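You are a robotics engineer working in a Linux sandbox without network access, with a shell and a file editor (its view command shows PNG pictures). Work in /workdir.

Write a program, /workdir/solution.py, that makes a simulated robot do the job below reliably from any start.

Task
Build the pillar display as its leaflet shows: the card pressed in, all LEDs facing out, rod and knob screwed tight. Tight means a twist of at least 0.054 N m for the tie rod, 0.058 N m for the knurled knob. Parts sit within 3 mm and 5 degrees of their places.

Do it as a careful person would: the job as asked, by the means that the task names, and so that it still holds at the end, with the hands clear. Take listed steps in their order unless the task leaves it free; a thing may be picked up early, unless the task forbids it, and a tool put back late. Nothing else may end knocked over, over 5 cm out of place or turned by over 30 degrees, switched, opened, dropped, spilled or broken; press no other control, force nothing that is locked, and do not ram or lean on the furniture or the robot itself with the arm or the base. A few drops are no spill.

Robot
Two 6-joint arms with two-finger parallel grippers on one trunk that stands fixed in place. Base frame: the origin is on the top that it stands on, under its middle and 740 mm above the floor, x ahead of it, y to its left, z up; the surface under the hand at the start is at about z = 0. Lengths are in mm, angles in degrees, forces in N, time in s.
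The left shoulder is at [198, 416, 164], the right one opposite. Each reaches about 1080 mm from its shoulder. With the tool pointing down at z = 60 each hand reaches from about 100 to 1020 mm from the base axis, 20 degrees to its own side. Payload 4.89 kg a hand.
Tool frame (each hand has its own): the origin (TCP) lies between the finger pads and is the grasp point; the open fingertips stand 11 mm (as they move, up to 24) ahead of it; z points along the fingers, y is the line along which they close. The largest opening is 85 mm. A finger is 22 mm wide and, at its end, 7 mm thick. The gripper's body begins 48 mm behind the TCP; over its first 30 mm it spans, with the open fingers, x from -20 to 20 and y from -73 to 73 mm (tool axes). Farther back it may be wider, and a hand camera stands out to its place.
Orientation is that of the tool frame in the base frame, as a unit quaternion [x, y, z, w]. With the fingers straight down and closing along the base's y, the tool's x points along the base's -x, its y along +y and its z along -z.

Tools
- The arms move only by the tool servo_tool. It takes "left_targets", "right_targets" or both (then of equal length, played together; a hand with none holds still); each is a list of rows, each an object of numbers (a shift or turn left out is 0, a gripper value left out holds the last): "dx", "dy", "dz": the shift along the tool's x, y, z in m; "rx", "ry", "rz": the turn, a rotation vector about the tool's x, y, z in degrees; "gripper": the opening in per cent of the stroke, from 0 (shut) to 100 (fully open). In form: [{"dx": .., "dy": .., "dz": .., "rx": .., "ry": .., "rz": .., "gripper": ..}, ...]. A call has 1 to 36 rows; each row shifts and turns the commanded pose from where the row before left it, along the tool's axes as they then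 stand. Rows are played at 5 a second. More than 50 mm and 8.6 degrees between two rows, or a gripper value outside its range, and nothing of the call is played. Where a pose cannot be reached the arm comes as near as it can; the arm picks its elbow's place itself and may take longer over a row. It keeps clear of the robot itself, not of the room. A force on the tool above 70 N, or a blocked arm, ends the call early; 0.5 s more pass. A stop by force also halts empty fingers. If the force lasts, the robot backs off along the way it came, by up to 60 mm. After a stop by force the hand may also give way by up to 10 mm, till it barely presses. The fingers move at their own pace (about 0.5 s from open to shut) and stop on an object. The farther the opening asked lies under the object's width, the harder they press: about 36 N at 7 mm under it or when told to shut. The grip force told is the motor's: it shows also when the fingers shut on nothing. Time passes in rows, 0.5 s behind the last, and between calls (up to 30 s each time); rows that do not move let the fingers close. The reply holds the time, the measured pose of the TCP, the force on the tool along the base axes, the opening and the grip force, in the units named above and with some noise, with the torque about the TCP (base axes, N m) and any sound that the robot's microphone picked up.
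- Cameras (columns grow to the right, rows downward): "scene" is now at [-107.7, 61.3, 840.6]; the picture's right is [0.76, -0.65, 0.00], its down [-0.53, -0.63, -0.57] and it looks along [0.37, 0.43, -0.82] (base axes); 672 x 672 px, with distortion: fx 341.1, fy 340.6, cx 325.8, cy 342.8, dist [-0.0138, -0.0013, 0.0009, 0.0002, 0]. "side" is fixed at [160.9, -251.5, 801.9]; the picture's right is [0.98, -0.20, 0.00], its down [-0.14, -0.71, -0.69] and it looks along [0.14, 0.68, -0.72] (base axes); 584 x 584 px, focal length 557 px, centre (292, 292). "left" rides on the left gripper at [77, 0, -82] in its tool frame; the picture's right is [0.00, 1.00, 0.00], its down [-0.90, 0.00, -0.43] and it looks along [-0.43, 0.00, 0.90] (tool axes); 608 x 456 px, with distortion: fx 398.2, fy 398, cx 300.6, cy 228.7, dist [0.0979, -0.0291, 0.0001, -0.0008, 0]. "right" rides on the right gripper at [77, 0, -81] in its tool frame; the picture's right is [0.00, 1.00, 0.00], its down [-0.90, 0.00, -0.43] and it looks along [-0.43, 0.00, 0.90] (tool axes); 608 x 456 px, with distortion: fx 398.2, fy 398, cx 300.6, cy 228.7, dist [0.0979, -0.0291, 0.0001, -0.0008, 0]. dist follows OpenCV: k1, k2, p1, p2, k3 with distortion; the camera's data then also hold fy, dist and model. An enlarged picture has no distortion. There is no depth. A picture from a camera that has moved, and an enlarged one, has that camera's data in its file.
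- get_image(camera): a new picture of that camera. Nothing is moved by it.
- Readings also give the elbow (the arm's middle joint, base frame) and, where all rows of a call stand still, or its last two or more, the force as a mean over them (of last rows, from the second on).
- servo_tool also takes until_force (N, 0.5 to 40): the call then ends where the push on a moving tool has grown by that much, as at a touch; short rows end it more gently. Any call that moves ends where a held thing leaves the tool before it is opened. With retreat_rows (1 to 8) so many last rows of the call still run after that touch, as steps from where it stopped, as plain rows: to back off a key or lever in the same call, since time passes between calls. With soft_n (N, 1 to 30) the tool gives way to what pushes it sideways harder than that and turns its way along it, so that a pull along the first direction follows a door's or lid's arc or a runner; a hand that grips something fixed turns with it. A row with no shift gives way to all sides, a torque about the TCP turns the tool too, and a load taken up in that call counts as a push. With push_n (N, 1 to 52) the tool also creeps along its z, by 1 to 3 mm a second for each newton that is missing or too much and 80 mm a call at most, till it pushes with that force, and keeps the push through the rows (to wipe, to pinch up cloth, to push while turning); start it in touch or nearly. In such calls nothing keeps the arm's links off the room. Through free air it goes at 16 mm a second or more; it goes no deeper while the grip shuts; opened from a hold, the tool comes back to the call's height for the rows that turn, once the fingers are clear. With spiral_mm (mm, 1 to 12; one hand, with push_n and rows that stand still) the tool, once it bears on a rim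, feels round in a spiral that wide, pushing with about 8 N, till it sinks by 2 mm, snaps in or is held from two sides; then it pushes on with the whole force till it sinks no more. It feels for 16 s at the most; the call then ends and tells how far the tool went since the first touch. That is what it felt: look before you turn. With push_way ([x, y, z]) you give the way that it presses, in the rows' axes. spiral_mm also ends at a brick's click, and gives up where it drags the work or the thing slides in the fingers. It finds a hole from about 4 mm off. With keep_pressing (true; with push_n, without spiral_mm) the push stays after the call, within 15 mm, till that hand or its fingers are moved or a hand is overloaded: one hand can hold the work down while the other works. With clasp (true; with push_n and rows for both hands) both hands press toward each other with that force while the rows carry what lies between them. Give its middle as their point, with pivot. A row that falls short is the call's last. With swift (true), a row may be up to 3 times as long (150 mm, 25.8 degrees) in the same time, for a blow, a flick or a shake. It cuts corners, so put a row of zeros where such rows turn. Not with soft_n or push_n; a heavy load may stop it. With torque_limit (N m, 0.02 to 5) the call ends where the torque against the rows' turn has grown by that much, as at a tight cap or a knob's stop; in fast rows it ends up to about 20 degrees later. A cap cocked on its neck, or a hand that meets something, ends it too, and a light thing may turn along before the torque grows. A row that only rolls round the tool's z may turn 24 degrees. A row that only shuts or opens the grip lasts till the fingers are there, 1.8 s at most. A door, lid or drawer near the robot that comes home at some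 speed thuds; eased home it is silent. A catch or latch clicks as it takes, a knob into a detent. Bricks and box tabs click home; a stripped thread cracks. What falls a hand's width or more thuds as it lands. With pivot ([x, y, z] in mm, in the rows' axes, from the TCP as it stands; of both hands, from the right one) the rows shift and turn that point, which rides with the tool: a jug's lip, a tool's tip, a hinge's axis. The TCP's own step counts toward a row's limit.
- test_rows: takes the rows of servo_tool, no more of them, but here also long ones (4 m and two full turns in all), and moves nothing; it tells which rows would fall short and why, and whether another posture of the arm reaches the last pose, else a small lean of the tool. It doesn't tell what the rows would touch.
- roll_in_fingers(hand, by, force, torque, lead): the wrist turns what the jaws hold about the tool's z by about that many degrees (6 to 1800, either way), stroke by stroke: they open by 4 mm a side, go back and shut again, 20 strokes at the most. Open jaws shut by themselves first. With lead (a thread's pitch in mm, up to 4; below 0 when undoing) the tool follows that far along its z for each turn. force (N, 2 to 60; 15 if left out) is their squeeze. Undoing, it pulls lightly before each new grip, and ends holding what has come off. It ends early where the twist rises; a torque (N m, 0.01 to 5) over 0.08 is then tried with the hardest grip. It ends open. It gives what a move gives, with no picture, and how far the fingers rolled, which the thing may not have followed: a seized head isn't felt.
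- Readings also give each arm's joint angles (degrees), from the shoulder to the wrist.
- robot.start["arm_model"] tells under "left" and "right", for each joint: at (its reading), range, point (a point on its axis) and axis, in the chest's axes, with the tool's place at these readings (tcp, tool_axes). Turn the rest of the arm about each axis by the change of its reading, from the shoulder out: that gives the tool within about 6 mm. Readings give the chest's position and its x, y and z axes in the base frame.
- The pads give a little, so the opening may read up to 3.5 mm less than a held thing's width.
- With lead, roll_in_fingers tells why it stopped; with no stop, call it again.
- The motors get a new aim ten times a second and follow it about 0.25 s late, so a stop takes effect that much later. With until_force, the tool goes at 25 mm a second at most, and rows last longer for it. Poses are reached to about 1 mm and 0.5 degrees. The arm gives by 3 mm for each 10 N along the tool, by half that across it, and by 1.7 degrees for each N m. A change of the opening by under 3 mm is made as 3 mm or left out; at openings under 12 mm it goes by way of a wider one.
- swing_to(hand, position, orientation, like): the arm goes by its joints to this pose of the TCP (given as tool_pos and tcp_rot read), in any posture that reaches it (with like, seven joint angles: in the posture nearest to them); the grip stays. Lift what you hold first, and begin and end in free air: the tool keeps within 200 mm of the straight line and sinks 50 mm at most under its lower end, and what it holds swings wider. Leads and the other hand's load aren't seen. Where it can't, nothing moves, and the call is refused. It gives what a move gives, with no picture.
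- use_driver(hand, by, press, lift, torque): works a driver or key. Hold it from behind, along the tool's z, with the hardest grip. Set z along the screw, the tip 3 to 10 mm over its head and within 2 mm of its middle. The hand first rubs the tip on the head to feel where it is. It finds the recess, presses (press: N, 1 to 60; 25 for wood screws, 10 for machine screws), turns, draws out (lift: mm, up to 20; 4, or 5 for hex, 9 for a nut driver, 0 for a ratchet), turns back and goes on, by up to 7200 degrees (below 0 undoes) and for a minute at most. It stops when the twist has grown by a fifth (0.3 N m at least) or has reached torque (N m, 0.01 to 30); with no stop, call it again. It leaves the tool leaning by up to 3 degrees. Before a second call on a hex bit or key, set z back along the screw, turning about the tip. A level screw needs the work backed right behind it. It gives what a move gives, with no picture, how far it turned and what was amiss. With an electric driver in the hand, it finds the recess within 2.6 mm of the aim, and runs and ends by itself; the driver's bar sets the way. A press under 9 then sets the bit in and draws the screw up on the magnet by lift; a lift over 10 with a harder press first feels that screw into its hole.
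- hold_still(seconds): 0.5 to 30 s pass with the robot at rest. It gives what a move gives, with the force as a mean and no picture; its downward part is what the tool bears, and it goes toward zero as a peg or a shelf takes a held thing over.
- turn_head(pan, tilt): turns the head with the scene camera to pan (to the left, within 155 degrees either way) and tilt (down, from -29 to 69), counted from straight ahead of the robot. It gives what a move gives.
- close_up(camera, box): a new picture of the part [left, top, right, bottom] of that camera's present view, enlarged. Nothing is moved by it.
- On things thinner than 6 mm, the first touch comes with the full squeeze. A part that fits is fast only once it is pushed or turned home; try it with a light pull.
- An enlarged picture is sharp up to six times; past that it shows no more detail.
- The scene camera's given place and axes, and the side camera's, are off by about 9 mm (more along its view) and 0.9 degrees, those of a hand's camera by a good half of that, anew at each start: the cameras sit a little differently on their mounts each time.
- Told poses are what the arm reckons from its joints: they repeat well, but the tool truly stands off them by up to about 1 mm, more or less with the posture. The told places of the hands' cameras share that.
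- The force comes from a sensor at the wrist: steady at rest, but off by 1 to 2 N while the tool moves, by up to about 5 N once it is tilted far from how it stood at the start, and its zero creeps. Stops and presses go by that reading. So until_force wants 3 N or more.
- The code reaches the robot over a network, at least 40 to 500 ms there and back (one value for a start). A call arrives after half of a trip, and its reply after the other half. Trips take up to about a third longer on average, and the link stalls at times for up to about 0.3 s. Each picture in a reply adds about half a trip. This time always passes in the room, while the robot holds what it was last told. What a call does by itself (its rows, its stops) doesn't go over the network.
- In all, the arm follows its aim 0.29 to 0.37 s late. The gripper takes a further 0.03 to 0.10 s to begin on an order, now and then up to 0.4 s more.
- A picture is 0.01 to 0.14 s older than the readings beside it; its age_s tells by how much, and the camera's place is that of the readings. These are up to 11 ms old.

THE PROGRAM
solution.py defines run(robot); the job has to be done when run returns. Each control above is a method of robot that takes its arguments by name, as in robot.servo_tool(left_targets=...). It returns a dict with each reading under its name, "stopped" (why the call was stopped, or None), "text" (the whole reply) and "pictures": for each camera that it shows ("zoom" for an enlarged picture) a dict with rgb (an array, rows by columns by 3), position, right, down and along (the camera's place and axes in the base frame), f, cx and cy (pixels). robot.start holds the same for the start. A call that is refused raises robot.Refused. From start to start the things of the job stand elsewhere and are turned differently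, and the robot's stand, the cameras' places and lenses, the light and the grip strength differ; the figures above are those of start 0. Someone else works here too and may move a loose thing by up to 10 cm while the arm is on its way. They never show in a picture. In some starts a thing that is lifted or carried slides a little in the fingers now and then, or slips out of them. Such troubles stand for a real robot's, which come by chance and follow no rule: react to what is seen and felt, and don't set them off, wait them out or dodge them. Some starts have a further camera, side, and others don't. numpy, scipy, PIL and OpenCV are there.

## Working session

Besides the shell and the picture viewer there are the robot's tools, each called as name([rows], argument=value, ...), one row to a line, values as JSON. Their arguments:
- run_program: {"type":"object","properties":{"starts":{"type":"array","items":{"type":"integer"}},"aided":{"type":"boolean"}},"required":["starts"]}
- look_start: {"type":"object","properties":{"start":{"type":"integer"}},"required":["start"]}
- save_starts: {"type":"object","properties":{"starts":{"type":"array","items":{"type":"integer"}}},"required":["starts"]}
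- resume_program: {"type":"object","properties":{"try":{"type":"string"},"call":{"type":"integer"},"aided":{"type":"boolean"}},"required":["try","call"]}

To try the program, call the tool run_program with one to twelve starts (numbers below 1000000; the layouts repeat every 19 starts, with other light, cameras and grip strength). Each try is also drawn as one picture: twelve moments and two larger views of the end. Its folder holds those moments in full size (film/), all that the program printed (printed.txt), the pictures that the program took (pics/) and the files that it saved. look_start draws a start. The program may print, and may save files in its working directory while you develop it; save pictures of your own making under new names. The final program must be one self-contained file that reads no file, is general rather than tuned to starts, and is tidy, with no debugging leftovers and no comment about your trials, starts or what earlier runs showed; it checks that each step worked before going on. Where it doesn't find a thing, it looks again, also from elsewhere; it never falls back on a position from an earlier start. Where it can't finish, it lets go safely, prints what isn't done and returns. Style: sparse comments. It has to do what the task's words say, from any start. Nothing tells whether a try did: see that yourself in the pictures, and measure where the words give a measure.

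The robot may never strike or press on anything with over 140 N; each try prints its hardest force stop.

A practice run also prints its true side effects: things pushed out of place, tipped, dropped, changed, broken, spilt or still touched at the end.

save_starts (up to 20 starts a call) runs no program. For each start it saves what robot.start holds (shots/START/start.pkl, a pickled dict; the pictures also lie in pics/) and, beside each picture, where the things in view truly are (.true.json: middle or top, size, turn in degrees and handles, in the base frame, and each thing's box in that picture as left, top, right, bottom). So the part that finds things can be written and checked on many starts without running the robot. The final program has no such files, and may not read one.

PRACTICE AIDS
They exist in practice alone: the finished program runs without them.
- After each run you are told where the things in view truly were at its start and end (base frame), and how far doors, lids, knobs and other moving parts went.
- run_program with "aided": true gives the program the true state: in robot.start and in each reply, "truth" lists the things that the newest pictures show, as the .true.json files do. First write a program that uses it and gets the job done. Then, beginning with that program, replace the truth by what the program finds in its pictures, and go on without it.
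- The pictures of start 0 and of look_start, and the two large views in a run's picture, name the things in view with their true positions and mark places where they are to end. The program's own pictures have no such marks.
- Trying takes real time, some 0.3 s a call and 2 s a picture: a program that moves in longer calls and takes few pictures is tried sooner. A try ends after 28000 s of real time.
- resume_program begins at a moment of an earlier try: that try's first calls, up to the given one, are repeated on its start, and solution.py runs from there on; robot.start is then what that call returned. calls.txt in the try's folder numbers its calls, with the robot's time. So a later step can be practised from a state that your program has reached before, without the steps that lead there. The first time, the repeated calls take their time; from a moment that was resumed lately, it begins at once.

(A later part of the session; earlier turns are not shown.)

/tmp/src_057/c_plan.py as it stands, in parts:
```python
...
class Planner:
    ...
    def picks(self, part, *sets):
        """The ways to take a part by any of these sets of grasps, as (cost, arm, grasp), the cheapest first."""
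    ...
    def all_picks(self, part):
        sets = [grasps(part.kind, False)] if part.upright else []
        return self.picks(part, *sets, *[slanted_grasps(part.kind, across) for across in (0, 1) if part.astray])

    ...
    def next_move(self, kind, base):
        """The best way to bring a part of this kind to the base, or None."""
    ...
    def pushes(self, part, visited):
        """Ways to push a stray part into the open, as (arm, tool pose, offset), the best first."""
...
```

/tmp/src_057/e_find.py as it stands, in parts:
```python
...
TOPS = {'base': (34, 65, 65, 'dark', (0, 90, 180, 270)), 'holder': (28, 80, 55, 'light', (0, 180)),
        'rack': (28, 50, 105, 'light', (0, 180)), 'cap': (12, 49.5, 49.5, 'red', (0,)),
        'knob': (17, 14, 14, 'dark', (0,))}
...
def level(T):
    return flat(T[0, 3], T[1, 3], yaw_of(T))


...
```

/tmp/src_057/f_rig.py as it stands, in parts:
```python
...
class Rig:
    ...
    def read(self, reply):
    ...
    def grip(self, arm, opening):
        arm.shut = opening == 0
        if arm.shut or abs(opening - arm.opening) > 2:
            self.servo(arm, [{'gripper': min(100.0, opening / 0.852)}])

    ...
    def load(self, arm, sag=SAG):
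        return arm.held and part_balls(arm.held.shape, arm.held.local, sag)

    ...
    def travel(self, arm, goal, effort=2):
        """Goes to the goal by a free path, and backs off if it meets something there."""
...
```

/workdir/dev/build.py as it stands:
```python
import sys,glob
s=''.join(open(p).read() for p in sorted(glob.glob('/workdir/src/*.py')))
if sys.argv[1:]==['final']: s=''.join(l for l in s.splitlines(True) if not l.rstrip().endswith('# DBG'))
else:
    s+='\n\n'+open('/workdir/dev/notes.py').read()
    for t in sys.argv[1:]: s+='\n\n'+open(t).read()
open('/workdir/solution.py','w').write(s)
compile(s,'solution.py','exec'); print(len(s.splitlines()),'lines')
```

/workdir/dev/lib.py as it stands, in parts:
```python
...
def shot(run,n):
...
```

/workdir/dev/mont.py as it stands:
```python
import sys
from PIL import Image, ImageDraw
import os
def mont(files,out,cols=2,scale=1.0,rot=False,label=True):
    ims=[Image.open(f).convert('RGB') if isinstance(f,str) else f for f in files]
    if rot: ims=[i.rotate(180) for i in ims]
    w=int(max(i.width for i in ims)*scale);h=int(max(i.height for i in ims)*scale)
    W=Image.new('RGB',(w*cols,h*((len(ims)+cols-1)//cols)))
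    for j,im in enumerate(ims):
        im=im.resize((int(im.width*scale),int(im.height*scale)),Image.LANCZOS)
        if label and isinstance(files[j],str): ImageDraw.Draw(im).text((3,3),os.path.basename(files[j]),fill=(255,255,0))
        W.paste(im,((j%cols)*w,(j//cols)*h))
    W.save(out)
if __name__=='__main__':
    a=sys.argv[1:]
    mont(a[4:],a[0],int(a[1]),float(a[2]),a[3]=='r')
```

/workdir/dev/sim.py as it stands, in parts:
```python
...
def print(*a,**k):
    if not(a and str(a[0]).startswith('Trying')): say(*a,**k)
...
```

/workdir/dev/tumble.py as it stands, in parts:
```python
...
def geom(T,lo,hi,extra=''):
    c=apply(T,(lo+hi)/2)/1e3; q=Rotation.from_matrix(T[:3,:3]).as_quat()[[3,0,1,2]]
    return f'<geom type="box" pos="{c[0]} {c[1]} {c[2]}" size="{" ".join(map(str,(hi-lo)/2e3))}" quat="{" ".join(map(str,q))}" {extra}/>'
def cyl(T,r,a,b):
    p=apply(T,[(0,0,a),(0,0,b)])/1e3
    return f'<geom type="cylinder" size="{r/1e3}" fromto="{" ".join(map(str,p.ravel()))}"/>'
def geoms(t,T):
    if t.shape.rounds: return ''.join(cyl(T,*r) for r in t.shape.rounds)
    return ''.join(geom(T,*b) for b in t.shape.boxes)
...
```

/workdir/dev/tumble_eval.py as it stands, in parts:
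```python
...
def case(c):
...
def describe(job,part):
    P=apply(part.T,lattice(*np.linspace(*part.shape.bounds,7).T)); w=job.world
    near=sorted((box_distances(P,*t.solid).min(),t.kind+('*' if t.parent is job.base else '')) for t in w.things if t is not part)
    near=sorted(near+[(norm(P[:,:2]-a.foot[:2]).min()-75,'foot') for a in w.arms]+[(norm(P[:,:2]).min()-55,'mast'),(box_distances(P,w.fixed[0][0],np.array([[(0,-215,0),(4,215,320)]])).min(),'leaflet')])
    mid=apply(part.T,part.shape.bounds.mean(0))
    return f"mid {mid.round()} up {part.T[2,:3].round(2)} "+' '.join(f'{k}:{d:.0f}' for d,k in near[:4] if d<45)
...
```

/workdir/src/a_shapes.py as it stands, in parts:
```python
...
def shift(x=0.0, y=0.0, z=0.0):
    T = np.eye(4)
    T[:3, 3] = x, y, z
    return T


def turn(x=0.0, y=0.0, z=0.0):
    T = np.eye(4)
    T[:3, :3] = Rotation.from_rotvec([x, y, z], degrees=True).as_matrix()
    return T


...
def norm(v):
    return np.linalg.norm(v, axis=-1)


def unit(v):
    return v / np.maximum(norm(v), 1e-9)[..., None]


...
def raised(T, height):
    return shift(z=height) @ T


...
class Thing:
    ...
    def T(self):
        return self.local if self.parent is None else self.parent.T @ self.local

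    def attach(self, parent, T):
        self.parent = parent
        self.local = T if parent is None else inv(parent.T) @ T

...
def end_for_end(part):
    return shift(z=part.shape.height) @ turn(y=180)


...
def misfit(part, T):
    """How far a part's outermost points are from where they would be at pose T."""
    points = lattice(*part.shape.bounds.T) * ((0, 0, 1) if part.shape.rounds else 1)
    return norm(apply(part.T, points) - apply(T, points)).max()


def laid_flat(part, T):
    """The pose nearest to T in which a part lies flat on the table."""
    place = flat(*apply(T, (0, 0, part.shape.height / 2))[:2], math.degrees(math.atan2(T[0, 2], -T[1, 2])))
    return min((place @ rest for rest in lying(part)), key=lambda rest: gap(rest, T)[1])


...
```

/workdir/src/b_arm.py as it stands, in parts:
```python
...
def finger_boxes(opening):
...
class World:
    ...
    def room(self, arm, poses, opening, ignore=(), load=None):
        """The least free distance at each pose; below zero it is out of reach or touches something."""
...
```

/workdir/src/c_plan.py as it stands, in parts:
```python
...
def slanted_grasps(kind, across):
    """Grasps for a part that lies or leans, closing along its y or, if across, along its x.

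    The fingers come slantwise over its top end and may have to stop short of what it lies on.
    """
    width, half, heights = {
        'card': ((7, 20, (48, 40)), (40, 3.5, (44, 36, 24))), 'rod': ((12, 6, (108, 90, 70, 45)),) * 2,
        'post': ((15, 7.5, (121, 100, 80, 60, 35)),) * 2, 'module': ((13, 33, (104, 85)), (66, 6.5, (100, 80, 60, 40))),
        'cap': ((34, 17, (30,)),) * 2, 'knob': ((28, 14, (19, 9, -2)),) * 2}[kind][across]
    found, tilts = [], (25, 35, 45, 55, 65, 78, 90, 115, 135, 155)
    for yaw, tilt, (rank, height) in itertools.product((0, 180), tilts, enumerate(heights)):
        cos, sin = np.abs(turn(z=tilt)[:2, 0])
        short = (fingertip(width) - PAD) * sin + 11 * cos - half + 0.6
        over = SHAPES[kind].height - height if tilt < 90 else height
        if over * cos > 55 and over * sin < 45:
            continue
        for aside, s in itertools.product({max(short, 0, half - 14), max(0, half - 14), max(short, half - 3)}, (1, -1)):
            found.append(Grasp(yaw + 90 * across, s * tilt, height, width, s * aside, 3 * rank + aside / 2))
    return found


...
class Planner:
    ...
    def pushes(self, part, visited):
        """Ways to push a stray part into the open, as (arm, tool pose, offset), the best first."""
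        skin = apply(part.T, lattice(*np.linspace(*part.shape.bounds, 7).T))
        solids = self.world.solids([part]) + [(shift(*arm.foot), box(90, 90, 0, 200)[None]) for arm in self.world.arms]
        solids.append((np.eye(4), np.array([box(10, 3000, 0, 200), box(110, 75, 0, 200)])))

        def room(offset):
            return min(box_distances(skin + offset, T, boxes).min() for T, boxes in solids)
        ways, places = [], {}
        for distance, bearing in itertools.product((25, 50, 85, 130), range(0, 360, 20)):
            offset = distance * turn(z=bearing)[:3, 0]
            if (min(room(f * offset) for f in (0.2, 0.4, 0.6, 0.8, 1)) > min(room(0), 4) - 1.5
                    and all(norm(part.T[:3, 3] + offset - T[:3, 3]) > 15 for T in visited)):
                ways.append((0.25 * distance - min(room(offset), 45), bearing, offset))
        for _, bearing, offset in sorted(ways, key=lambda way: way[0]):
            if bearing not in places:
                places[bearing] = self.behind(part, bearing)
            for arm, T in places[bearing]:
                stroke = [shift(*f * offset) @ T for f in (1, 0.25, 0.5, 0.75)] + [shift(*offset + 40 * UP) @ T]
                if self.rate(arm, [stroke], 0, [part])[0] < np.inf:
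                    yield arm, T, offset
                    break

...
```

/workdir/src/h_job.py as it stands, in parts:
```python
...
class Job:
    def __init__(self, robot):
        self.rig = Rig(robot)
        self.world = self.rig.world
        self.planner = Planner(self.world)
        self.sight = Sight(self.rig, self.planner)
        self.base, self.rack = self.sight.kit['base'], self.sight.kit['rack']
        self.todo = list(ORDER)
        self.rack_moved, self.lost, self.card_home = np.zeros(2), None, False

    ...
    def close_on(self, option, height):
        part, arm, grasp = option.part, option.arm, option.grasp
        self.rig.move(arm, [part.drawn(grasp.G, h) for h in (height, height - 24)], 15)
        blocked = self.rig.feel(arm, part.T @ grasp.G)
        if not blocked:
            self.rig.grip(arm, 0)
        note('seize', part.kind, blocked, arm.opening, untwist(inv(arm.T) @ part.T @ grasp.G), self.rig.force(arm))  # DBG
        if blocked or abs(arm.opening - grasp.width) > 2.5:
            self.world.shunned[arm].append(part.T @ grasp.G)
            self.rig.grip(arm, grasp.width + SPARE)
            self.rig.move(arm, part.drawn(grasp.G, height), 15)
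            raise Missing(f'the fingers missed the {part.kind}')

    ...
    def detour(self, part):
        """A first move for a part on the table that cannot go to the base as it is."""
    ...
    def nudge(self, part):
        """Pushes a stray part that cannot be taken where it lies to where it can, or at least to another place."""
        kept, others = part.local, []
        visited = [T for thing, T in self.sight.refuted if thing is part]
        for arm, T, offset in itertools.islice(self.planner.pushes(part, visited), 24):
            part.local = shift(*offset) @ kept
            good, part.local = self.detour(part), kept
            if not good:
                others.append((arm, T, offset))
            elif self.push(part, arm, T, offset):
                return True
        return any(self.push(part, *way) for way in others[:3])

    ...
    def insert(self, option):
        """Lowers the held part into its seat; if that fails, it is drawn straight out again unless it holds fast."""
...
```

```bash
cd /workdir/dev && sleep 100; cat /tmp/t0.txt /tmp/t1.txt > tumbles1_before.txt; wc -l tumbles1_before.txt; cat > /tmp/add149.py <<'EOF'
import sys; sys.path.insert(0,'/workdir/dev')
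from tumble_eval import *
C=pickle.load(open('/workdir/dev/tumbles1.pkl','rb'))[:684]
_,things,_,d=shot('058_start149',13)
c=dict(next(c for c in C if c['s']==149%19 and c['step']==0)); c['T']=d['pose']; C.append(c)
pickle.dump(C,open('/workdir/dev/tumbles1.pkl','wb'))
job,part=case(c); print(describe(job,part), len(C)-1)
EOF
python3 /tmp/add149.py
cat > tumble_why.py <<'EOF'
from tumble_eval import *
C=pickle.load(open('tumbles1.pkl','rb'))
ids=sorted(int(l.split()[0]) for l in open('tumbles1_before.txt') if 'FAIL' in l)+[684]
import lib
for i in ids[int(sys.argv[1])::2]:
    job,part=case(C[i]); w=job.world; p=job.planner; kept=part.local; out=[]
    if part.kind=='cap' or abs(part.T[0,3])>900: continue
    ways=[kept]+[kept@end_for_end(part)]*(part.kind in ('post','module'))
    def count():
        n=0
        for part.local in ways: n+=len(p.all_picks(part))
        part.local=kept; return n
    out.append(f'picks {count()}')
    G=p.picks.__globals__
    G['SPARE']=8; out.append(f'spare8 {count()}'); G['SPARE']=18
    all_=w.things; w.things=[t for t in all_ if t.parent is None or t.parent is job.base]; out.append(f'nostock {count()}')
    w.things=[t for t in all_ if t.parent is None]; out.append(f'noparts {count()}')
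    w.things=[t for t in all_ if t is not job.rack and t.parent is not job.rack]; out.append(f'norack {count()}')
    w.things=all_; f=w.fixed; w.fixed=[]; out.append(f'nofixed {count()}'); w.fixed=f
    w.things=[part]; w.fixed=[]; out.append(f'alone {count()}'); w.things,w.fixed=all_,f
    print(i,part.kind,*out,'|',describe(job,part).replace('  ',' '),flush=True)
EOF
export OMP_NUM_THREADS=1 OPENBLAS_NUM_THREADS=1; (python3 tumble_why.py 0 > /tmp/w0.txt 2>&1 &); python3 tumble_why.py 1 > /tmp/w1.txt 2>&1; sleep 15; cat /tmp/w0.txt /tmp/w1.txt | sort -k2,2 -k1,1n | sed 's/  */ /g' | cut -c1-190
```

```text
612 tumbles1_before.txt
mid [ 223. -183.   48.] up [-1.  0.  0.] module:-0 rack:0 module:34 base:40 684
398 card picks 0 spare8 0 nostock 39 noparts 39 norack 0 nofixed 0 alone 81 | mid [324. 642. 31.] up [0. 1. 0.] holder:-0 rod:4 post:23 base:26
468 card picks 0 spare8 0 nostock 44 noparts 44 norack 0 nofixed 0 alone 71 | mid [428. 235. 45.] up [1. 1. 0.] post:-2 holder:-2 post:11 rod:24
506 card picks 0 spare8 0 nostock 0 noparts 0 norack 0 nofixed 0 alone 12 | mid [319. 198. 16.] up [-1. 1. -0.] holder:0
540 card picks 3 spare8 3 nostock 18 noparts 18 norack 12 nofixed 3 alone 51 | mid [417. 568. 23.] up [-0. 1. -1.] holder:-1 rod:-1 knob:42
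542 card picks 0 spare8 0 nostock 178 noparts 178 norack 0 nofixed 0 alone 220 | mid [410. 608. 57.] up [0. 0. 1.] rod:-2 holder:-0 post:18 post:38
612 card picks 0 spare8 0 nostock 0 noparts 0 norack 0 nofixed 4 alone 90 | mid [530. 237. 23.] up [-0. 1. -1.] leaflet:-2 holder:4 post:19 post:42
684 card picks 0 spare8 0 nostock 108 noparts 108 norack 94 nofixed 0 alone 123 | mid [ 223. -183. 48.] up [-1. 0. 0.] module:-0 rack:0 module:34 base:40
287 knob picks 0 spare8 0 nostock 0 noparts 0 norack 0 nofixed 0 alone 76 | mid [334. -86. 8.] up [0. 0. 1.] base:3 module*:29 post*:30 post*:37
18 module picks 0 spare8 0 nostock 0 noparts 0 norack 0 nofixed 0 alone 0 | mid [408. 617. 23.] up [ 1. -1. 0.] holder:4
19 module picks 0 spare8 0 nostock 0 noparts 0 norack 0 nofixed 0 alone 0 | mid [393. 423. 24.] up [ 1. 1. -0.] base:2 rack:12 post*:16 post*:22
26 module picks 0 spare8 0 nostock 0 noparts 305 norack 0 nofixed 0 alone 327 | mid [306. 442. 94.] up [ 0. -0. 1.] post*:-1 base:-0 rod*:2 module*:3
54 module picks 0 spare8 0 nostock 0 noparts 0 norack 0 nofixed 0 alone 0 | mid [328. -96. 18.] up [-1. -1. 0.] base:2 rack:19 post*:24 module:36
57 module picks 0 spare8 0 nostock 0 noparts 0 norack 0 nofixed 0 alone 0 | mid [ 84. -88. 17.] up [ 0. -1. -0.] mast:-1 knob:1
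58 module picks 0 spare8 0 nostock 0 noparts 14 norack 0 nofixed 0 alone 27 | mid [ 98. -26. 23.] up [ 0. 1. -0.] mast:-12 base:27 knob:34
65 module picks 0 spare8 0 nostock 0 noparts 0 norack 0 nofixed 0 alone 0 | mid [ 451. -156. 20.] up [ 1. -1. -0.] rack:1 leaflet:6
91 module picks 0 spare8 0 nostock 0 noparts 0 norack 80 nofixed 0 alone 108 | mid [ 407. -186. 27.] up [ 1. -1. -0.] module:1 base:2 rack:3 module:3
97 module picks 0 spare8 0 nostock 0 noparts 105 norack 0 nofixed 0 alone 239 | mid [ 329. -140. 30.] up [ 1. -0. 0.] base:3 rack:4 post*:9 post*:9
99 module picks 0 spare8 4 nostock 0 noparts 0 norack 86 nofixed 0 alone 102 | mid [ 368. -179. 26.] up [ 1. 1. -0.] base:0 rack:2 post*:23 module*:40
137 module picks 0 spare8 0 nostock 0 noparts 0 norack 0 nofixed 0 alone 0 | mid [517. -47. 22.] up [-1. -1. -0.] rack:-2 leaflet:-2
166 module picks 0 spare8 0 nostock 0 noparts 0 norack 0 nofixed 0 alone 0 | mid [236. -3. 25.] up [1. 1. 0.] base:2 rack:4 knob:5 module*:16
199 module picks 0 spare8 0 nostock 0 noparts 0 norack 0 nofixed 0 alone 0 | mid [ 451. -181. 24.] up [-1. 1. 0.] rack:4 leaflet:5 module:7 module:15
238 module picks 2 spare8 2 nostock 30 noparts 161 norack 37 nofixed 2 alone 243 | mid [312. 396. 62.] up [ 1. -0. 1.] post*:-2 post*:-2 base:3 rack:10
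239 module picks 0 spare8 0 nostock 0 noparts 0 norack 0 nofixed 0 alone 0 | mid [426. 353. 22.] up [-1. 1. 0.] rack:1 base:3 module:9 module:17
306 module picks 26 spare8 28 nostock 42 noparts 91 norack 62 nofixed 26 alone 129 | mid [224. 562. 40.] up [-0. 1. 1.] post*:1 base:2 card*:6 post*:17
351 module picks 0 spare8 0 nostock 0 noparts 0 norack 0 nofixed 0 alone 0 | mid [483. 215. 19.] up [-1. -1. 0.] base:-3 leaflet:-2 post*:17 module*:30
353 module picks 0 spare8 0 nostock 0 noparts 0 norack 0 nofixed 0 alone 0 | mid [480. 217. 17.] up [ 0. -1. -0.] leaflet:-2 base:27
378 module picks 0 spare8 0 nostock 0 noparts 28 norack 0 nofixed 0 alone 39 | mid [203. 595. 6.] up [ 0. -1. 0.] base:2 holder:23 post*:28
414 module picks 0 spare8 0 nostock 81 noparts 81 norack 102 nofixed 0 alone 147 | mid [387. 415. 37.] up [ 1. -1. 0.] module:-1 rack:1 module:3 module:5
461 module picks 0 spare8 0 nostock 0 noparts 0 norack 0 nofixed 0 alone 16 | mid [329. 396. 20.] up [ 0. 1. -0.] rack:3 base:9 knob:21 post*:31
488 module picks 0 spare8 0 nostock 0 noparts 0 norack 0 nofixed 0 alone 0 | mid [ 330. -138. 23.] up [-1. -1. 0.] rack:3 module:8 module:19 cap:29
522 module picks 0 spare8 0 nostock 0 noparts 0 norack 0 nofixed 0 alone 0 | mid [98. -1. 6.] up [ 0. 1. -0.] mast:10 base:19 rack:27 post*:42
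524 module picks 0 spare8 0 nostock 42 noparts 180 norack 48 nofixed 0 alone 208 | mid [163. -6. 55.] up [ 1. -0. 1.] post*:-0 base:2 rack:7 module:13
527 module picks 0 spare8 0 nostock 0 noparts 0 norack 0 nofixed 0 alone 0 | mid [-28. 69. 22.] up [ 1. -1. 0.] mast:-10
528 module picks 0 spare8 0 nostock 0 noparts 0 norack 0 nofixed 0 alone 0 | mid [165. 235. 17.] up [-0. -1. -0.] holder:-2 base:38
558 module picks 0 spare8 0 nostock 0 noparts 0 norack 0 nofixed 0 alone 0 | mid [223. 442. 20.] up [-1. -1. 0.] rack:2 base:28
560 module picks 0 spare8 2 nostock 0 noparts 1 norack 0 nofixed 0 alone 2 | mid [228. 486. 26.] up [-0. 1. 0.] base:0 rack:3 post*:6 card*:37
630 module picks 0 spare8 0 nostock 0 noparts 174 norack 0 nofixed 0 alone 208 | mid [220. 205. 67.] up [ 1. 0. -0.] post*:-1 base:-0 post*:3 card*:5
411 post picks 0 spare8 0 nostock 0 noparts 40 norack 0 nofixed 0 alone 58 | mid [184. 451. 36.] up [-1. 0. -0.] foot:-14 base:1 card*:41
476 post picks 0 spare8 4 nostock 193 noparts 193 norack 0 nofixed 47 alone 520 | mid [472. 282. 35.] up [ 0. -1. -0.] holder:-0 post:1 leaflet:4 post:17
512 post picks 0 spare8 0 nostock 0 noparts 0 norack 0 nofixed 0 alone 114 | mid [161. 293. 7.] up [ 1. -0. 0.] holder:7 foot:22 post:23
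113 rod picks 0 spare8 0 nostock 0 noparts 0 norack 0 nofixed 38 alone 38 | mid [168. 648. 6.] up [-0. 1. -0.] 
183 rod picks 0 spare8 0 nostock 109 noparts 109 norack 0 nofixed 0 alone 228 | mid [386. 168. 34.] up [0. 1. 0.] holder:-0 post:6 post:7 post:14
219 rod picks 0 spare8 0 nostock 0 noparts 0 norack 0 nofixed 0 alone 0 | mid [145. 421. 6.] up [ 0. 1. -0.] foot:3
472 rod picks 0 spare8 0 nostock 0 noparts 0 norack 0 nofixed 0 alone 92 | mid [439. 141. 6.] up [-0. 1. -0.] knob:-1 leaflet:8 holder:10
```

```bash
cd /workdir/dev && cat > tumble_loop.py <<'EOF'
"""Closed loop in my own rough model: nudges until the part can be taken."""
from tumble_eval import *
from tumble import geom,cyl,geoms,mujoco
def shove(w,part,poses,limit=7,opening=0):
    st=''.join(geoms(t,t.T) for t in w.things if t is not part)
    st+=geom(w.fixed[0][0],np.array([0,-215,0.]),np.array([4,215,320.]))
    for a in w.arms: st+=cyl(shift(*a.foot),75,0,22)+cyl(shift(*a.foot),60,22,230)
    st+=cyl(np.eye(4),45,0,30)+cyl(np.eye(4),25,30,500)
    def pq(T): return f'pos="{" ".join(map(str,T[:3,3]/1e3))}" quat="{" ".join(map(str,Rotation.from_matrix(T[:3,:3]).as_quat()[[3,0,1,2]]))}"'
    fb=finger_boxes(opening); fingers=''.join(geom(np.eye(4),*b,'friction="0.9 0.005 0.0002"') for b in fb[[0,1,2,5,6,7]])
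    xml=f'''<mujoco><option timestep="0.001" cone="elliptic" integrator="implicitfast"/><default><geom friction="0.6 0.005 0.0002" solref="0.004 0.8" condim="4"/></default>
    <worldbody><geom type="plane" size="3 3 .1"/>{st}<body {pq(part.T)}><freejoint/>{geoms(part,np.eye(4))}</body><body mocap="true" {pq(poses[0])}>{fingers}</body></worldbody></mujoco>'''
    m=mujoco.MjModel.from_xml_string(xml); d=mujoco.MjData(m); f=np.zeros(6); stopped=[]; at=poses[0][:3,3]
    for a,b in zip(poses,poses[1:]):
        way=(b-a)[:3,3]; n=int(norm(way)/0.04)+1; stop=False
        for k in range(n):
            at=at+way/n; d.mocap_pos[0]=at/1e3; mujoco.mj_step(m,d)
            if k%10==0 and way[2]<1:
                F=0
                for c in range(d.ncon):
                    if 2 in m.geom_bodyid[d.contact[c].geom]: mujoco.mj_contactForce(m,d,c,f); F+=f[0]
                if F>limit and k>50: stop=True; break
        stopped.append(stop)
    mujoco.mj_step(m,d,1000)
    R=shift(*d.qpos[:3]*1e3); R[:3,:3]=Rotation.from_quat(d.qpos[[4,5,6,3]]).as_matrix()
    return R,stopped
def normal(part,T):
    part.attach(None,T); part.views=[1]
    if part.kind in ('post', 'module') and part.T[2, 2] < -0.3: part.local = part.T @ end_for_end(part)
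    if part.shape.rounds: part.local = part.T @ turn(z=math.degrees(math.atan2(-part.T[2, 0], part.T[2, 1])))
    if part.kind in TOPS and misfit(part, level(part.T)) < 3: part.local, part.views = level(part.T), []
def loop(job,part,show=False):
    log=[]
    def push(part,arm,T,offset):
        offset=np.r_[offset,0][:3]; end=shift(*offset)@T; back=shift(*-3*unit(offset))@end
        R,st=shove(job.world,part,[raised(T,40),T,end,back,raised(back,40)])
        log.append(f"{norm(offset):.0f}{'!' if st[1] else ''}{'^' if st[0] else ''}>{norm((R-part.T)[:3,3]):.0f}"); part.local=R
        return True
    job.push=push
    for n in range(6):
        o=job.planner.next_move(part.kind,job.base) if not part.astray or part.upright else None
        if o and o.part is not part: o=None
        o=o or job.detour(part)
        if o: return f'OK{n}',log
        before=part.T
        if not job.nudge(part): return f'FAIL{n}',log
        job.sight.refuted.append((part,part.T)); normal(part,part.T)
        if show: print('   ',log[-1],describe(job,part),flush=True)
    return 'FAIL-loop',log
if __name__=='__main__':
    C=pickle.load(open('tumbles1.pkl','rb')); k,n=map(int,sys.argv[1].split('/'))
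    ids=sorted(int(l.split()[0]) for l in open('tumbles1_before.txt') if sys.argv[2] in l)+[684]*(sys.argv[2]=='FAIL') if sys.argv[2][0].isalpha() else [int(x) for x in sys.argv[2].split(',')]
    for i in ids[k::n]:
        job,part=case(C[i]); t0=time.time(); d=describe(job,part)
        if part.kind=='cap' and part.T[2,2]<0 or abs(part.T[0,3])>900: continue
        r,log=loop(job,part,len(sys.argv)>3)
        print(i,part.kind,r,*log,f'{time.time()-t0:.0f}s |',d,'|',describe(job,part) if r[0]=='F' and log else '',flush=True)
EOF
export OMP_NUM_THREADS=1 OPENBLAS_NUM_THREADS=1; (nohup python3 tumble_loop.py 0/2 FAIL > /tmp/l0.txt 2>&1 &); (nohup python3 tumble_loop.py 1/2 FAIL > /tmp/l1.txt 2>&1 &); sleep 420; cat /tmp/l0.txt /tmp/l1.txt | sort -k2,2 -k1,1n | sed 's/  */ /g' | cut -c1-250
```

```text
18 module OK1 50>17 52s | mid [408. 617. 23.] up [ 1. -1. 0.] holder:4 | 
19 module FAIL-loop 25!>2 25!>1 25!>1 25!>1 25!>17 25!>0 81s | mid [393. 423. 24.] up [ 1. 1. -0.] base:2 rack:12 post*:16 post*:22 | mid [395. 420. 6.] up [-0. 1. -0.] base:1 rack:4 post*:22 post*:22
26 module FAIL-loop 25!>0 25!>0 25!>0 25!>0 25!>0 25!>0 121s | mid [306. 442. 94.] up [ 0. -0. 1.] post*:-1 base:-0 rod*:2 module*:3 | mid [306. 443. 94.] up [ 0. -0. 1.] post*:-1 base:-0 rod*:1 module*:3
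54 module OK1 25>25 46s | mid [328. -96. 18.] up [-1. -1. 0.] base:2 rack:19 post*:24 module:36 | 
```

```bash
cat /tmp/l0.txt /tmp/l1.txt | cut -c1-200 | tail -12; ps aux | grep tumble | head; top -bn1 | head -12
```

```text
18 module OK1 50>17 52s | mid [408. 617.  23.] up [ 1. -1.  0.] holder:4 | 
26 module FAIL-loop 25!>0 25!>0 25!>0 25!>0 25!>0 25!>0 121s | mid [306. 442.  94.] up [ 0. -0.  1.] post*:-1 base:-0 rod*:2 module*:3 | mid [306. 443.  94.] up [ 0. -0.  1.] post*:-1 base:-0 rod*:1 m
19 module FAIL-loop 25!>2 25!>1 25!>1 25!>1 25!>17 25!>0 81s | mid [393. 423.  24.] up [ 1.  1. -0.] base:2 rack:12 post*:16 post*:22 | mid [395. 420.   6.] up [-0.  1. -0.] base:1 rack:4 post*:22 pos
54 module OK1 25>25 46s | mid [328. -96.  18.] up [-1. -1.  0.] base:2 rack:19 post*:24 module:36 | 
agent    17884  0.0  0.0   4320  2656 ?        S    03:55   0:00 grep tumble
top - 03:55:17 up 23:38,  0 users,  load average: 3.45, 3.02, 2.40
Tasks: 83 total, 4 running, 79 sleep, 0 d-sleep, 0 stopped, 0 zombie
%Cpu(s): 28.3 us,  3.3 sy,  0.0 ni,  0.0 id,  0.0 wa,  0.0 hi,  0.0 si, 68.3 st 
MiB Mem :   3984.7 total,   3108.1 free,    640.3 used,    521.9 buff/cache     
MiB Swap:      0.0 total,      0.0 free,      0.0 used.   3344.5 avail Mem 

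  PID USER      PR  NI    VIRT    RES    SHR S  %CPU  %MEM     TIME+ COMMAND
17646 agent     20   0  456852 126408  54876 R  31.3   3.1  21:20.23 python3.13
17749 agent     20   0  477372 148692  70104 R  26.8   3.6   2:25.95 python3.13
17751 agent     20   0  477704 148956  70088 R  22.4   3.7   2:26.45 python3.13
    1 root      10 -10   69240  16400   9984 S   0.0   0.4   6:56.95 process_a+
    2 root      20   0       0      0      0 S   0.0   0.0   0:00.03 kthreadd
```

```bash
tail -2 /tmp/t1.txt /tmp/t0.txt 2>/dev/null || (tail -n 2 /tmp/t1.txt; tail -n 2 /tmp/t0.txt); sort -k6,6nr /tmp/t0.txt /tmp/t1.txt | head -8 | cut -c1-140
```

```text
613 17 0 card OK-lay 23s mid [202. 241.  40.] up [-0.  1. -0.] base:-1
615 17 1 rod OK-holder 1s mid [209. 119.  30.] up [0. 1. 0.] rack:0 base:1 module:27
680 18 10 cap OK-base 0s mid [384. 348.  44.] up [ 0. -0.  1.] rack:-0 base:0 post*:1 module*:5
682 18 11 knob PUSH 43s mid [514. 344.  14.] up [-0.  1. -0.] leaflet:-1
541 15 0 card FAIL-someway 888s mid [239. 601.  37.] up [0. 1. 0.] base:-0
540 15 0 card FAIL-someway 85s mid [417. 568.  23.] up [-0.  1. -1.] holder:-1 rod:-1 knob:42
591 16 5 post PUSH 74s mid [ 244. -118.   41.] up [-0.  1. -0.] rack:-0 base:0 module:5 rod*:26
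538 14 11 knob OK-lay 49s mid [ 373. -300.   14.] up [-0.  1.  0.] 
682 18 11 knob PUSH 43s mid [514. 344.  14.] up [-0.  1. -0.] leaflet:-1
650 18 0 card PUSH 34s mid [429. 631.  31.] up [-0.  1.  0.] holder:-0 rod:3 post:22 post:24
543 15 1 rod OK-lay 30s mid [186. 605.  32.] up [ 0.  1. -0.] base:3 card*:25
597 16 7 module PUSH 30s mid [ 273. -185.   34.] up [ 0. -1.  0.] base:-0 rack:-0 module:0 post*:21
```

```bash
kill 17646; sleep 570; cat /tmp/l0.txt /tmp/l1.txt | wc -l; top -bn1 | sed -n 3p
```

```text
22
%Cpu(s): 69.0 us,  2.4 sy,  0.0 ni,  0.0 id,  0.0 wa,  0.0 hi,  0.0 si, 28.6 st 
```

```bash
sleep 570; cat /tmp/l0.txt /tmp/l1.txt | sort -k2,2 -k1,1n | sed 's/  */ /g;s/\. / /g;s/\.\]/]/g' | cut -c1-230
```

```text
398 card FAIL3 25!>3 25!>5 25>15 44s | mid [324 642 31] up [0 1 0] holder:-0 rod:4 post:23 base:26 | mid [330 658 31] up [-0 1 0] holder:-0 rod:5 post:12 post:13
468 card FAIL0 6s | mid [428 235 45] up [1 1 0] post:-2 holder:-2 post:11 rod:24 | 
506 card OK2 25>22 25>31 65s | mid [319 198 16] up [-1 1 -0] holder:0 | 
542 card FAIL0 7s | mid [410 608 57] up [0 0 1] rod:-2 holder:-0 post:18 post:38 | 
612 card FAIL0 8s | mid [530 237 23] up [-0 1 -1] leaflet:-2 holder:4 post:19 post:42 | 
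684 card FAIL0 21s | mid [ 223 -183 48] up [-1 0 0] module:-0 rack:0 module:34 base:40 | 
287 knob OK1 130>127 30s | mid [334 -86 8] up [0 0 1] base:3 module*:29 post*:30 post*:37 | 
18 module OK1 50>17 52s | mid [408 617 23] up [ 1 -1 0] holder:4 | 
19 module FAIL-loop 25!>2 25!>1 25!>1 25!>1 25!>17 25!>0 81s | mid [393 423 24] up [ 1 1 -0] base:2 rack:12 post*:16 post*:22 | mid [395 420 6] up [-0 1 -0] base:1 rack:4 post*:22 post*:22
26 module FAIL-loop 25!>0 25!>0 25!>0 25!>0 25!>0 25!>0 121s | mid [306 442 94] up [ 0 -0 1] post*:-1 base:-0 rod*:2 module*:3 | mid [306 443 94] up [ 0 -0 1] post*:-1 base:-0 rod*:1 module*:3
54 module OK1 25>25 46s | mid [328 -96 18] up [-1 -1 0] base:2 rack:19 post*:24 module:36 | 
57 module FAIL-loop 85!>0 85!>0 85!>0 85!>0 85!>0 85!>0 449s | mid [ 84 -88 17] up [ 0 -1 -0] mast:-1 knob:1 | mid [ 84 -89 17] up [ 0 -1 -0] mast:-1 knob:1
58 module FAIL-loop 25>24 25!>0 25>22 25!>8 25!>0 25!>0 375s | mid [ 98 -26 23] up [ 0 1 -0] mast:-12 base:27 knob:34 | mid [124 -13 6] up [0 1 0] base:-1 mast:2 post*:24 knob:33
65 module FAIL-loop 130!>1 130!>1 130!>4 130!>0 130!>0 130!>0 137s | mid [ 451 -156 20] up [ 1 -1 -0] rack:1 leaflet:6 | mid [ 452 -153 17] up [ 0 -1 -0] rack:-3 leaflet:1
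91 module FAIL0 5s | mid [ 407 -186 27] up [ 1 -1 -0] module:1 base:2 rack:3 module:3 | 
97 module FAIL0 8s | mid [ 329 -140 30] up [ 1 -0 0] base:3 rack:4 post*:9 post*:9 | 
99 module OK3 25!>4 25!>19 25!>19 25s | mid [ 368 -179 26] up [ 1 1 -0] base:0 rack:2 post*:23 module*:40 | 
137 module FAIL4 25!>2 25!>1 25!>3 25>20 91s | mid [517 -47 22] up [-1 -1 -0] rack:-2 leaflet:-2 | mid [516 -21 22] up [-1 -1 0] leaflet:-2 rack:-2
166 module FAIL0 6s | mid [236 -3 25] up [1 1 0] base:2 rack:4 knob:5 module*:16 | 
199 module FAIL0 7s | mid [ 451 -181 24] up [-1 1 0] rack:4 leaflet:5 module:7 module:15 | 
238 module FAIL0 11s | mid [312 396 62] up [ 1 -0 1] post*:-2 post*:-2 base:3 rack:10 | 
239 module FAIL-loop 25!>0 25!>0 25!>0 25!>0 25!>0 25!>0 60s | mid [426 353 22] up [-1 1 0] rack:1 base:3 module:9 module:17 | mid [427 355 21] up [-1 1 0] rack:1 base:2 module:11 module:17
306 module FAIL-loop 25!>5 25!>2 25!>2 25!>2 25!>5 25!>13 136s | mid [224 562 40] up [-0 1 1] post*:1 base:2 card*:6 post*:17 | mid [210 549 29] up [-0 1 0] post*:2 base:3 card*:18 rod*:31
351 module OK1 50>49 27s | mid [483 215 19] up [-1 -1 0] base:-3 leaflet:-2 post*:17 module*:30 | 
353 module FAIL-loop 25>17 25!>1 25!>1 25!>1 25!>1 25!>1 111s | mid [480 217 17] up [ 0 -1 -0] leaflet:-2 base:27 | mid [469 212 10] up [ 0 -1 -0] leaflet:-1 base:19 post*:40 post*:43
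378 module FAIL-loop 25>19 25!>0 25!>0 25!>0 25!>0 25!>0 100s | mid [203 595 6] up [ 0 -1 0] base:2 holder:23 post*:28 | mid [188 604 6] up [-0 -1 -0] base:17 holder:22 post*:44
414 module FAIL-loop 25!>5 25!>1 25!>1 25!>1 25!>0 25!>0 52s | mid [387 415 37] up [ 1 -1 0] module:-1 rack:1 module:3 module:5 | mid [386 427 23] up [ 1 -1 -0] base:-3 rack:4 module:4 module:7
461 module OK2 25!>1 25!>16 36s | mid [329 396 20] up [ 0 1 -0] rack:3 base:9 knob:21 post*:31 | 
488 module FAIL-loop 130>25 85!>2 85>61 50!>0 50!>0 50!>0 70s | mid [ 330 -138 23] up [-1 -1 0] rack:3 module:8 module:19 cap:29 | mid [ 401 -155 6] up [-0 -1 0] rack:3 module:21 module:21 module:21
522 module FAIL0 13s | mid [98 -1 6] up [ 0 1 -0] mast:10 base:19 rack:27 post*:42 | 
524 module FAIL0 3s | mid [163 -6 55] up [ 1 -0 1] post*:-0 base:2 rack:7 module:13 | 
527 module FAIL0 7s | mid [-28 69 22] up [ 1 -1 0] mast:-10 | 
528 module FAIL-loop 25>24 50!>0 50!>0 50!>0 50!>0 50!>0 84s | mid [165 235 17] up [-0 -1 -0] holder:-2 base:38 | mid [150 251 6] up [ 0 -1 0] holder:2
560 module FAIL1 25>20 7s | mid [228 486 26] up [-0 1 0] base:0 rack:3 post*:6 card*:37 | mid [210 482 25] up [-0 1 0] base:1 rack:3 post*:5
411 post FAIL-loop 25>3 25!>0 25!>0 25!>0 25!>0 25!>0 115s | mid [184 451 36] up [-1 0 -0] foot:-14 base:1 card*:41 | mid [192 440 27] up [-1 0 -0] base:2 foot:4 card*:42
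476 post OK1 25!>2 12s | mid [472 282 35] up [ 0 -1 -0] holder:-0 post:1 leaflet:4 post:17 | 
512 post FAIL1 25!>7 34s | mid [161 293 7] up [ 1 -0 0] holder:7 foot:22 post:23 | mid [171 295 7] up [ 1 -0 0] holder:0 post:16 foot:30
113 rod FAIL0 25s | mid [168 648 6] up [-0 1 -0] | 
183 rod FAIL-loop 25>21 25!>1 25!>0 25>19 130>2 130>2 81s | mid [386 168 34] up [0 1 0] holder:-0 post:6 post:7 post:14 | mid [403 171 34] up [ 0 1 -0] holder:0 post:5 post:7 post:12
219 rod FAIL3 25!>10 25!>5 25!>6 77s | mid [145 421 6] up [ 0 1 -0] foot:3 | mid [144 424 6] up [ 0 1 -0] foot:3
472 rod FAIL3 25>9 25!>1 25>23 29s | mid [439 141 6] up [-0 1 -0] knob:-1 leaflet:8 holder:10 | mid [415 142 6] up [ 0 1 -0] knob:2 holder:18 leaflet:31 base:39
```

```bash
cd /workdir/dev && pkill -f tumble_loop; python3 - <<'EOF'
s=open('tumble_loop.py').read()
s=s.replace("n=int(norm(way)/0.04)+1; stop=False","n=int(norm(way)/0.03)+1; stop=False; Fs=[]")
s=s.replace("if F>limit and k>50: stop=True; break","Fs.append(F)\n                if len(Fs)>6 and min(Fs[-6:])>limit*1.5: stop=True; break")
s=s.replace('solref="0.004 0.8"','solref="0.01 1"')
open('tumble_loop.py','w').write(s)
EOF
cat > /tmp/p1.py <<'EOF'
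import sys; sys.path.insert(0,'/workdir/dev')
from tumble_loop import *
import cProfile,pstats
C=pickle.load(open('/workdir/dev/tumbles1.pkl','rb'))
job,part=case(C[378])
pr=cProfile.Profile(); pr.enable()
print(loop(job,part,True))
pr.disable(); pstats.Stats(pr).sort_stats('cumtime').print_stats(22)
EOF
export OMP_NUM_THREADS=1 OPENBLAS_NUM_THREADS=1; timeout 500 python3 /tmp/p1.py | cut -c1-170 | grep -v "^$"; sed -n 1,94p ../src/a_shapes.py | grep -n "def box_distances" -A8;  sed -n 1,94p ../src/a_shapes.py | grep -n "def norm" -A4
```

```text
    25>19 mid [187. 602.   6.] up [-0. -1. -0.] base:17 holder:23 post*:44
    25!>3 mid [189. 604.   6.] up [ 0. -1.  0.] base:16 holder:21 post*:44
    50>39 mid [208. 620.   6.] up [-0. -1. -0.] holder:9 base:20
    25>10 mid [192. 619.   6.] up [ 0. -1.  0.] holder:24 base:32
    50>47 mid [159. 651.   6.] up [ 0. -1.  0.] holder:30
    25>24 mid [145. 635.   6.] up [ 0. -1.  0.] 
('FAIL-loop', ['25>19', '25!>3', '50>39', '25>10', '50>47', '25>24'])
         28143702 function calls (28116049 primitive calls) in 113.202 seconds
   Ordered by: cumulative time
   List reduced from 290 to 22 due to restriction <22>
   ncalls  tottime  percall  cumtime  percall filename:lineno(function)
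        1    0.000    0.000  113.202  113.202 /workdir/dev/tumble_loop.py:33(loop)
        6    0.002    0.000  108.964   18.161 src:2487(nudge)
       68    0.097    0.001   61.312    0.902 src:731(pushes)
       68    0.004    0.000   51.048    0.751 src:2476(detour)
    87215   15.257    0.000   45.027    0.001 src:247(box_distances)
       73    2.353    0.032   43.754    0.599 src:712(behind)
      202    0.066    0.000   39.267    0.194 src:646(all_picks)
  1693329   35.970    0.000   35.970    0.000 {method 'reduce' of 'numpy.ufunc' objects}
      204    0.375    0.002   33.381    0.164 src:629(picks)
      420    0.754    0.002   32.971    0.079 src:634(rate)
     1481    0.177    0.000   28.419    0.019 src:597(rate)
       68    0.003    0.000   26.165    0.385 src:697(rescue)
  1005699    1.292    0.000   23.805    0.000 src:57(norm)
      889    0.134    0.000   19.351    0.022 src:463(room)
   325298    0.250    0.000   18.937    0.000 {method 'max' of 'numpy.ndarray' objects}
       68    0.006    0.000   16.037    0.236 src:684(relay)
   834816   11.209    0.000   15.681    0.000 src:211(drawn)
     2769    6.832    0.002   14.495    0.005 src:452(ball_room)
45359/43199    0.124    0.000   12.512    0.000 {built-in method builtins.min}
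     2763    0.015    0.000   11.569    0.004 src:737(room)
57:def norm(v):
58-    return np.linalg.norm(v, axis=-1)
59-
60-
61-def unit(v):
```

```bash
cd /workdir && grep -n "def box_distances" -A10 src/a_shapes.py; sed -n 1,94p src/a_shapes.py
```

```text
247:def box_distances(points, T, boxes):
248-    """Signed distance from each point to the nearest of the boxes at pose T."""
249-    p = (points - T[:3, 3]) @ T[:3, :3]
250-    best = np.inf
251-    for low, high in boxes:
252-        d = np.abs(p - (low + high) / 2) - (high - low) / 2
253-        best = np.minimum(best, norm(np.maximum(d, 0)) + np.minimum(d.max(-1), 0))
254-    return best
255-
256-
257-def fill(low, high, largest):
"""Builds the pillar display: card, tie rod, four posts, four LED modules, cap and knob.

Lengths are in mm and angles in degrees; poses are 4 x 4 matrices.
"""
import itertools
import math
from contextlib import suppress
from functools import lru_cache

import cv2
import numpy as np
from scipy.optimize import least_squares
from scipy.sparse.csgraph import dijkstra
from scipy.spatial.transform import Rotation

UP = np.array([0.0, 0.0, 1.0])


class Trouble(Exception):
    """A step did not work."""


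# ---------------------------------------------------------------- poses

def shift(x=0.0, y=0.0, z=0.0):
    T = np.eye(4)
    T[:3, 3] = x, y, z
    return T


def turn(x=0.0, y=0.0, z=0.0):
    T = np.eye(4)
    T[:3, :3] = Rotation.from_rotvec([x, y, z], degrees=True).as_matrix()
    return T


def flat(x, y, yaw, z=0.0):
    return shift(x, y, z) @ turn(z=yaw)


def twist(v):
    return shift(*v[:3]) @ turn(*v[3:6])


def untwist(T):
    return np.r_[T[:3, 3], Rotation.from_matrix(T[:3, :3]).as_rotvec(degrees=True)]


def apply(T, points):
    return np.asarray(points, float) @ T[:3, :3].T + T[:3, 3]


def yaw_of(T):
    return math.degrees(math.atan2(T[1, 0], T[0, 0]))


def norm(v):
    return np.linalg.norm(v, axis=-1)


def unit(v):
    return v / np.maximum(norm(v), 1e-9)[..., None]


def lattice(xs, ys, zs):
    return np.array(list(itertools.product(xs, ys, zs)), float)


def raised(T, height):
    return shift(z=height) @ T


def gap(A, B):
    """Distance and angle between two poses."""
    v = untwist(inv(A) @ B)
    return norm(v[:3]), norm(v[3:])


def blend(A, B, f):
    v = untwist(inv(A) @ B)
    return A @ twist(f * v)


inv = np.linalg.inv
DOWN = turn(y=180)


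# ---------------------------------------------------------------- the kit

def box(hx, hy, z0, z1, x=0.0, y=0.0):
    return np.array([[x - hx, y - hy, z0], [x + hx, y + hy, z1]], float)


def outline(hx, hy, z, x=0.0, y=0.0):
```

```bash
cd /workdir && cat > /tmp/e4.py <<'EOF'
import sys; sys.path.insert(0,'dev'); from ed import *
sub('a',"    return np.linalg.norm(v, axis=-1)","    return np.sqrt(np.einsum('...i,...i', v, v))")
sub('a',"        best = np.minimum(best, norm(np.maximum(d, 0)) + np.minimum(d.max(-1), 0))",
"""        inside = np.minimum(np.maximum(np.maximum(d[..., 0], d[..., 1]), d[..., 2]), 0)
        best = np.minimum(best, norm(np.maximum(d, 0)) + inside)""")
sub('c',"'card': ((7, 20, (48, 40)), (40, 3.5, (44, 36, 24))), 'rod': ((12, 6, (108, 90, 70, 45)),) * 2,","'card': ((7, 20, (48, 40, 58)), (40, 3.5, (44, 36, 24))), 'rod': ((12, 6, (108, 90, 70, 45)),) * 2,")
sub('c',"""        ways, places = [], {}
        for distance, bearing in itertools.product((25, 50, 85, 130), range(0, 360, 20)):
""","""        ways, places, lengthwise = [], {}, math.degrees(math.atan2(part.T[1, 2], part.T[0, 2]))
        for distance, bearing in itertools.product((25, 50, 85, 130), lengthwise + np.arange(0, 360, 22.5)):
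""")
sub('c',"""                    yield arm, T, offset
""","""                    moved = shift(*offset) @ part.T
                    yield arm, T, offset, laid_flat(part, moved) if room(offset) > 4 and part.kind not in TOPS else moved
""")
sub('c','"""Ways to push a stray part into the open, as (arm, tool pose, offset), the best first."""','"""Ways to push a stray part into the open, as (arm, tool pose, offset, where it ends), the best first."""')
sub('h',"""        visited = [T for thing, T in self.sight.refuted if thing is part]
        for arm, T, offset in itertools.islice(self.planner.pushes(part, visited), 24):
            part.local = shift(*offset) @ kept
            good, part.local = self.detour(part), kept
""","""        visited = [T for thing, T in self.sight.refuted + self.pushed if thing is part]
        for arm, T, offset, part.local in self.planner.pushes(part, visited):
            good, part.local = self.detour(part), kept
""")
sub('h',"""        self.rig.grip(arm, 0)
        self.rig.travel(arm, raised(T, 40))
""","""        self.pushed.append((part, shift(*offset) @ part.T))
        self.rig.grip(arm, 0)
        self.rig.travel(arm, raised(T, 40))
""")
sub('h',"self.rack_moved, self.lost, self.card_home = np.zeros(2), None, False","self.rack_moved, self.pushed, self.lost, self.card_home = np.zeros(2), [], None, False")
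EOF
python3 /tmp/e4.py && python3 dev/build.py && cd dev && python3 - <<'EOF'
s=open('tumble_loop.py').read()
s=s.replace("        offset=np.r_[offset,0][:3];","        job.pushed.append((part, shift(*offset) @ part.T))\n        offset=np.r_[offset,0][:3];")
s=s.replace("    job.push=push\n","    job.push=push; job.pushed=[]\n")
open('tumble_loop.py','w').write(s)
EOF
export OMP_NUM_THREADS=1 OPENBLAS_NUM_THREADS=1; (nohup python3 tumble_loop.py 0/2 FAIL > /tmp/l0.txt 2>&1 &); (nohup python3 tumble_loop.py 1/2 FAIL > /tmp/l1.txt 2>&1 &); sleep 560; cat /tmp/l0.txt /tmp/l1.txt | wc -l
```

```text
2889 lines
41
```

```bash
sleep 570; cat /tmp/l0.txt /tmp/l1.txt | wc -l
```

```text
41
```

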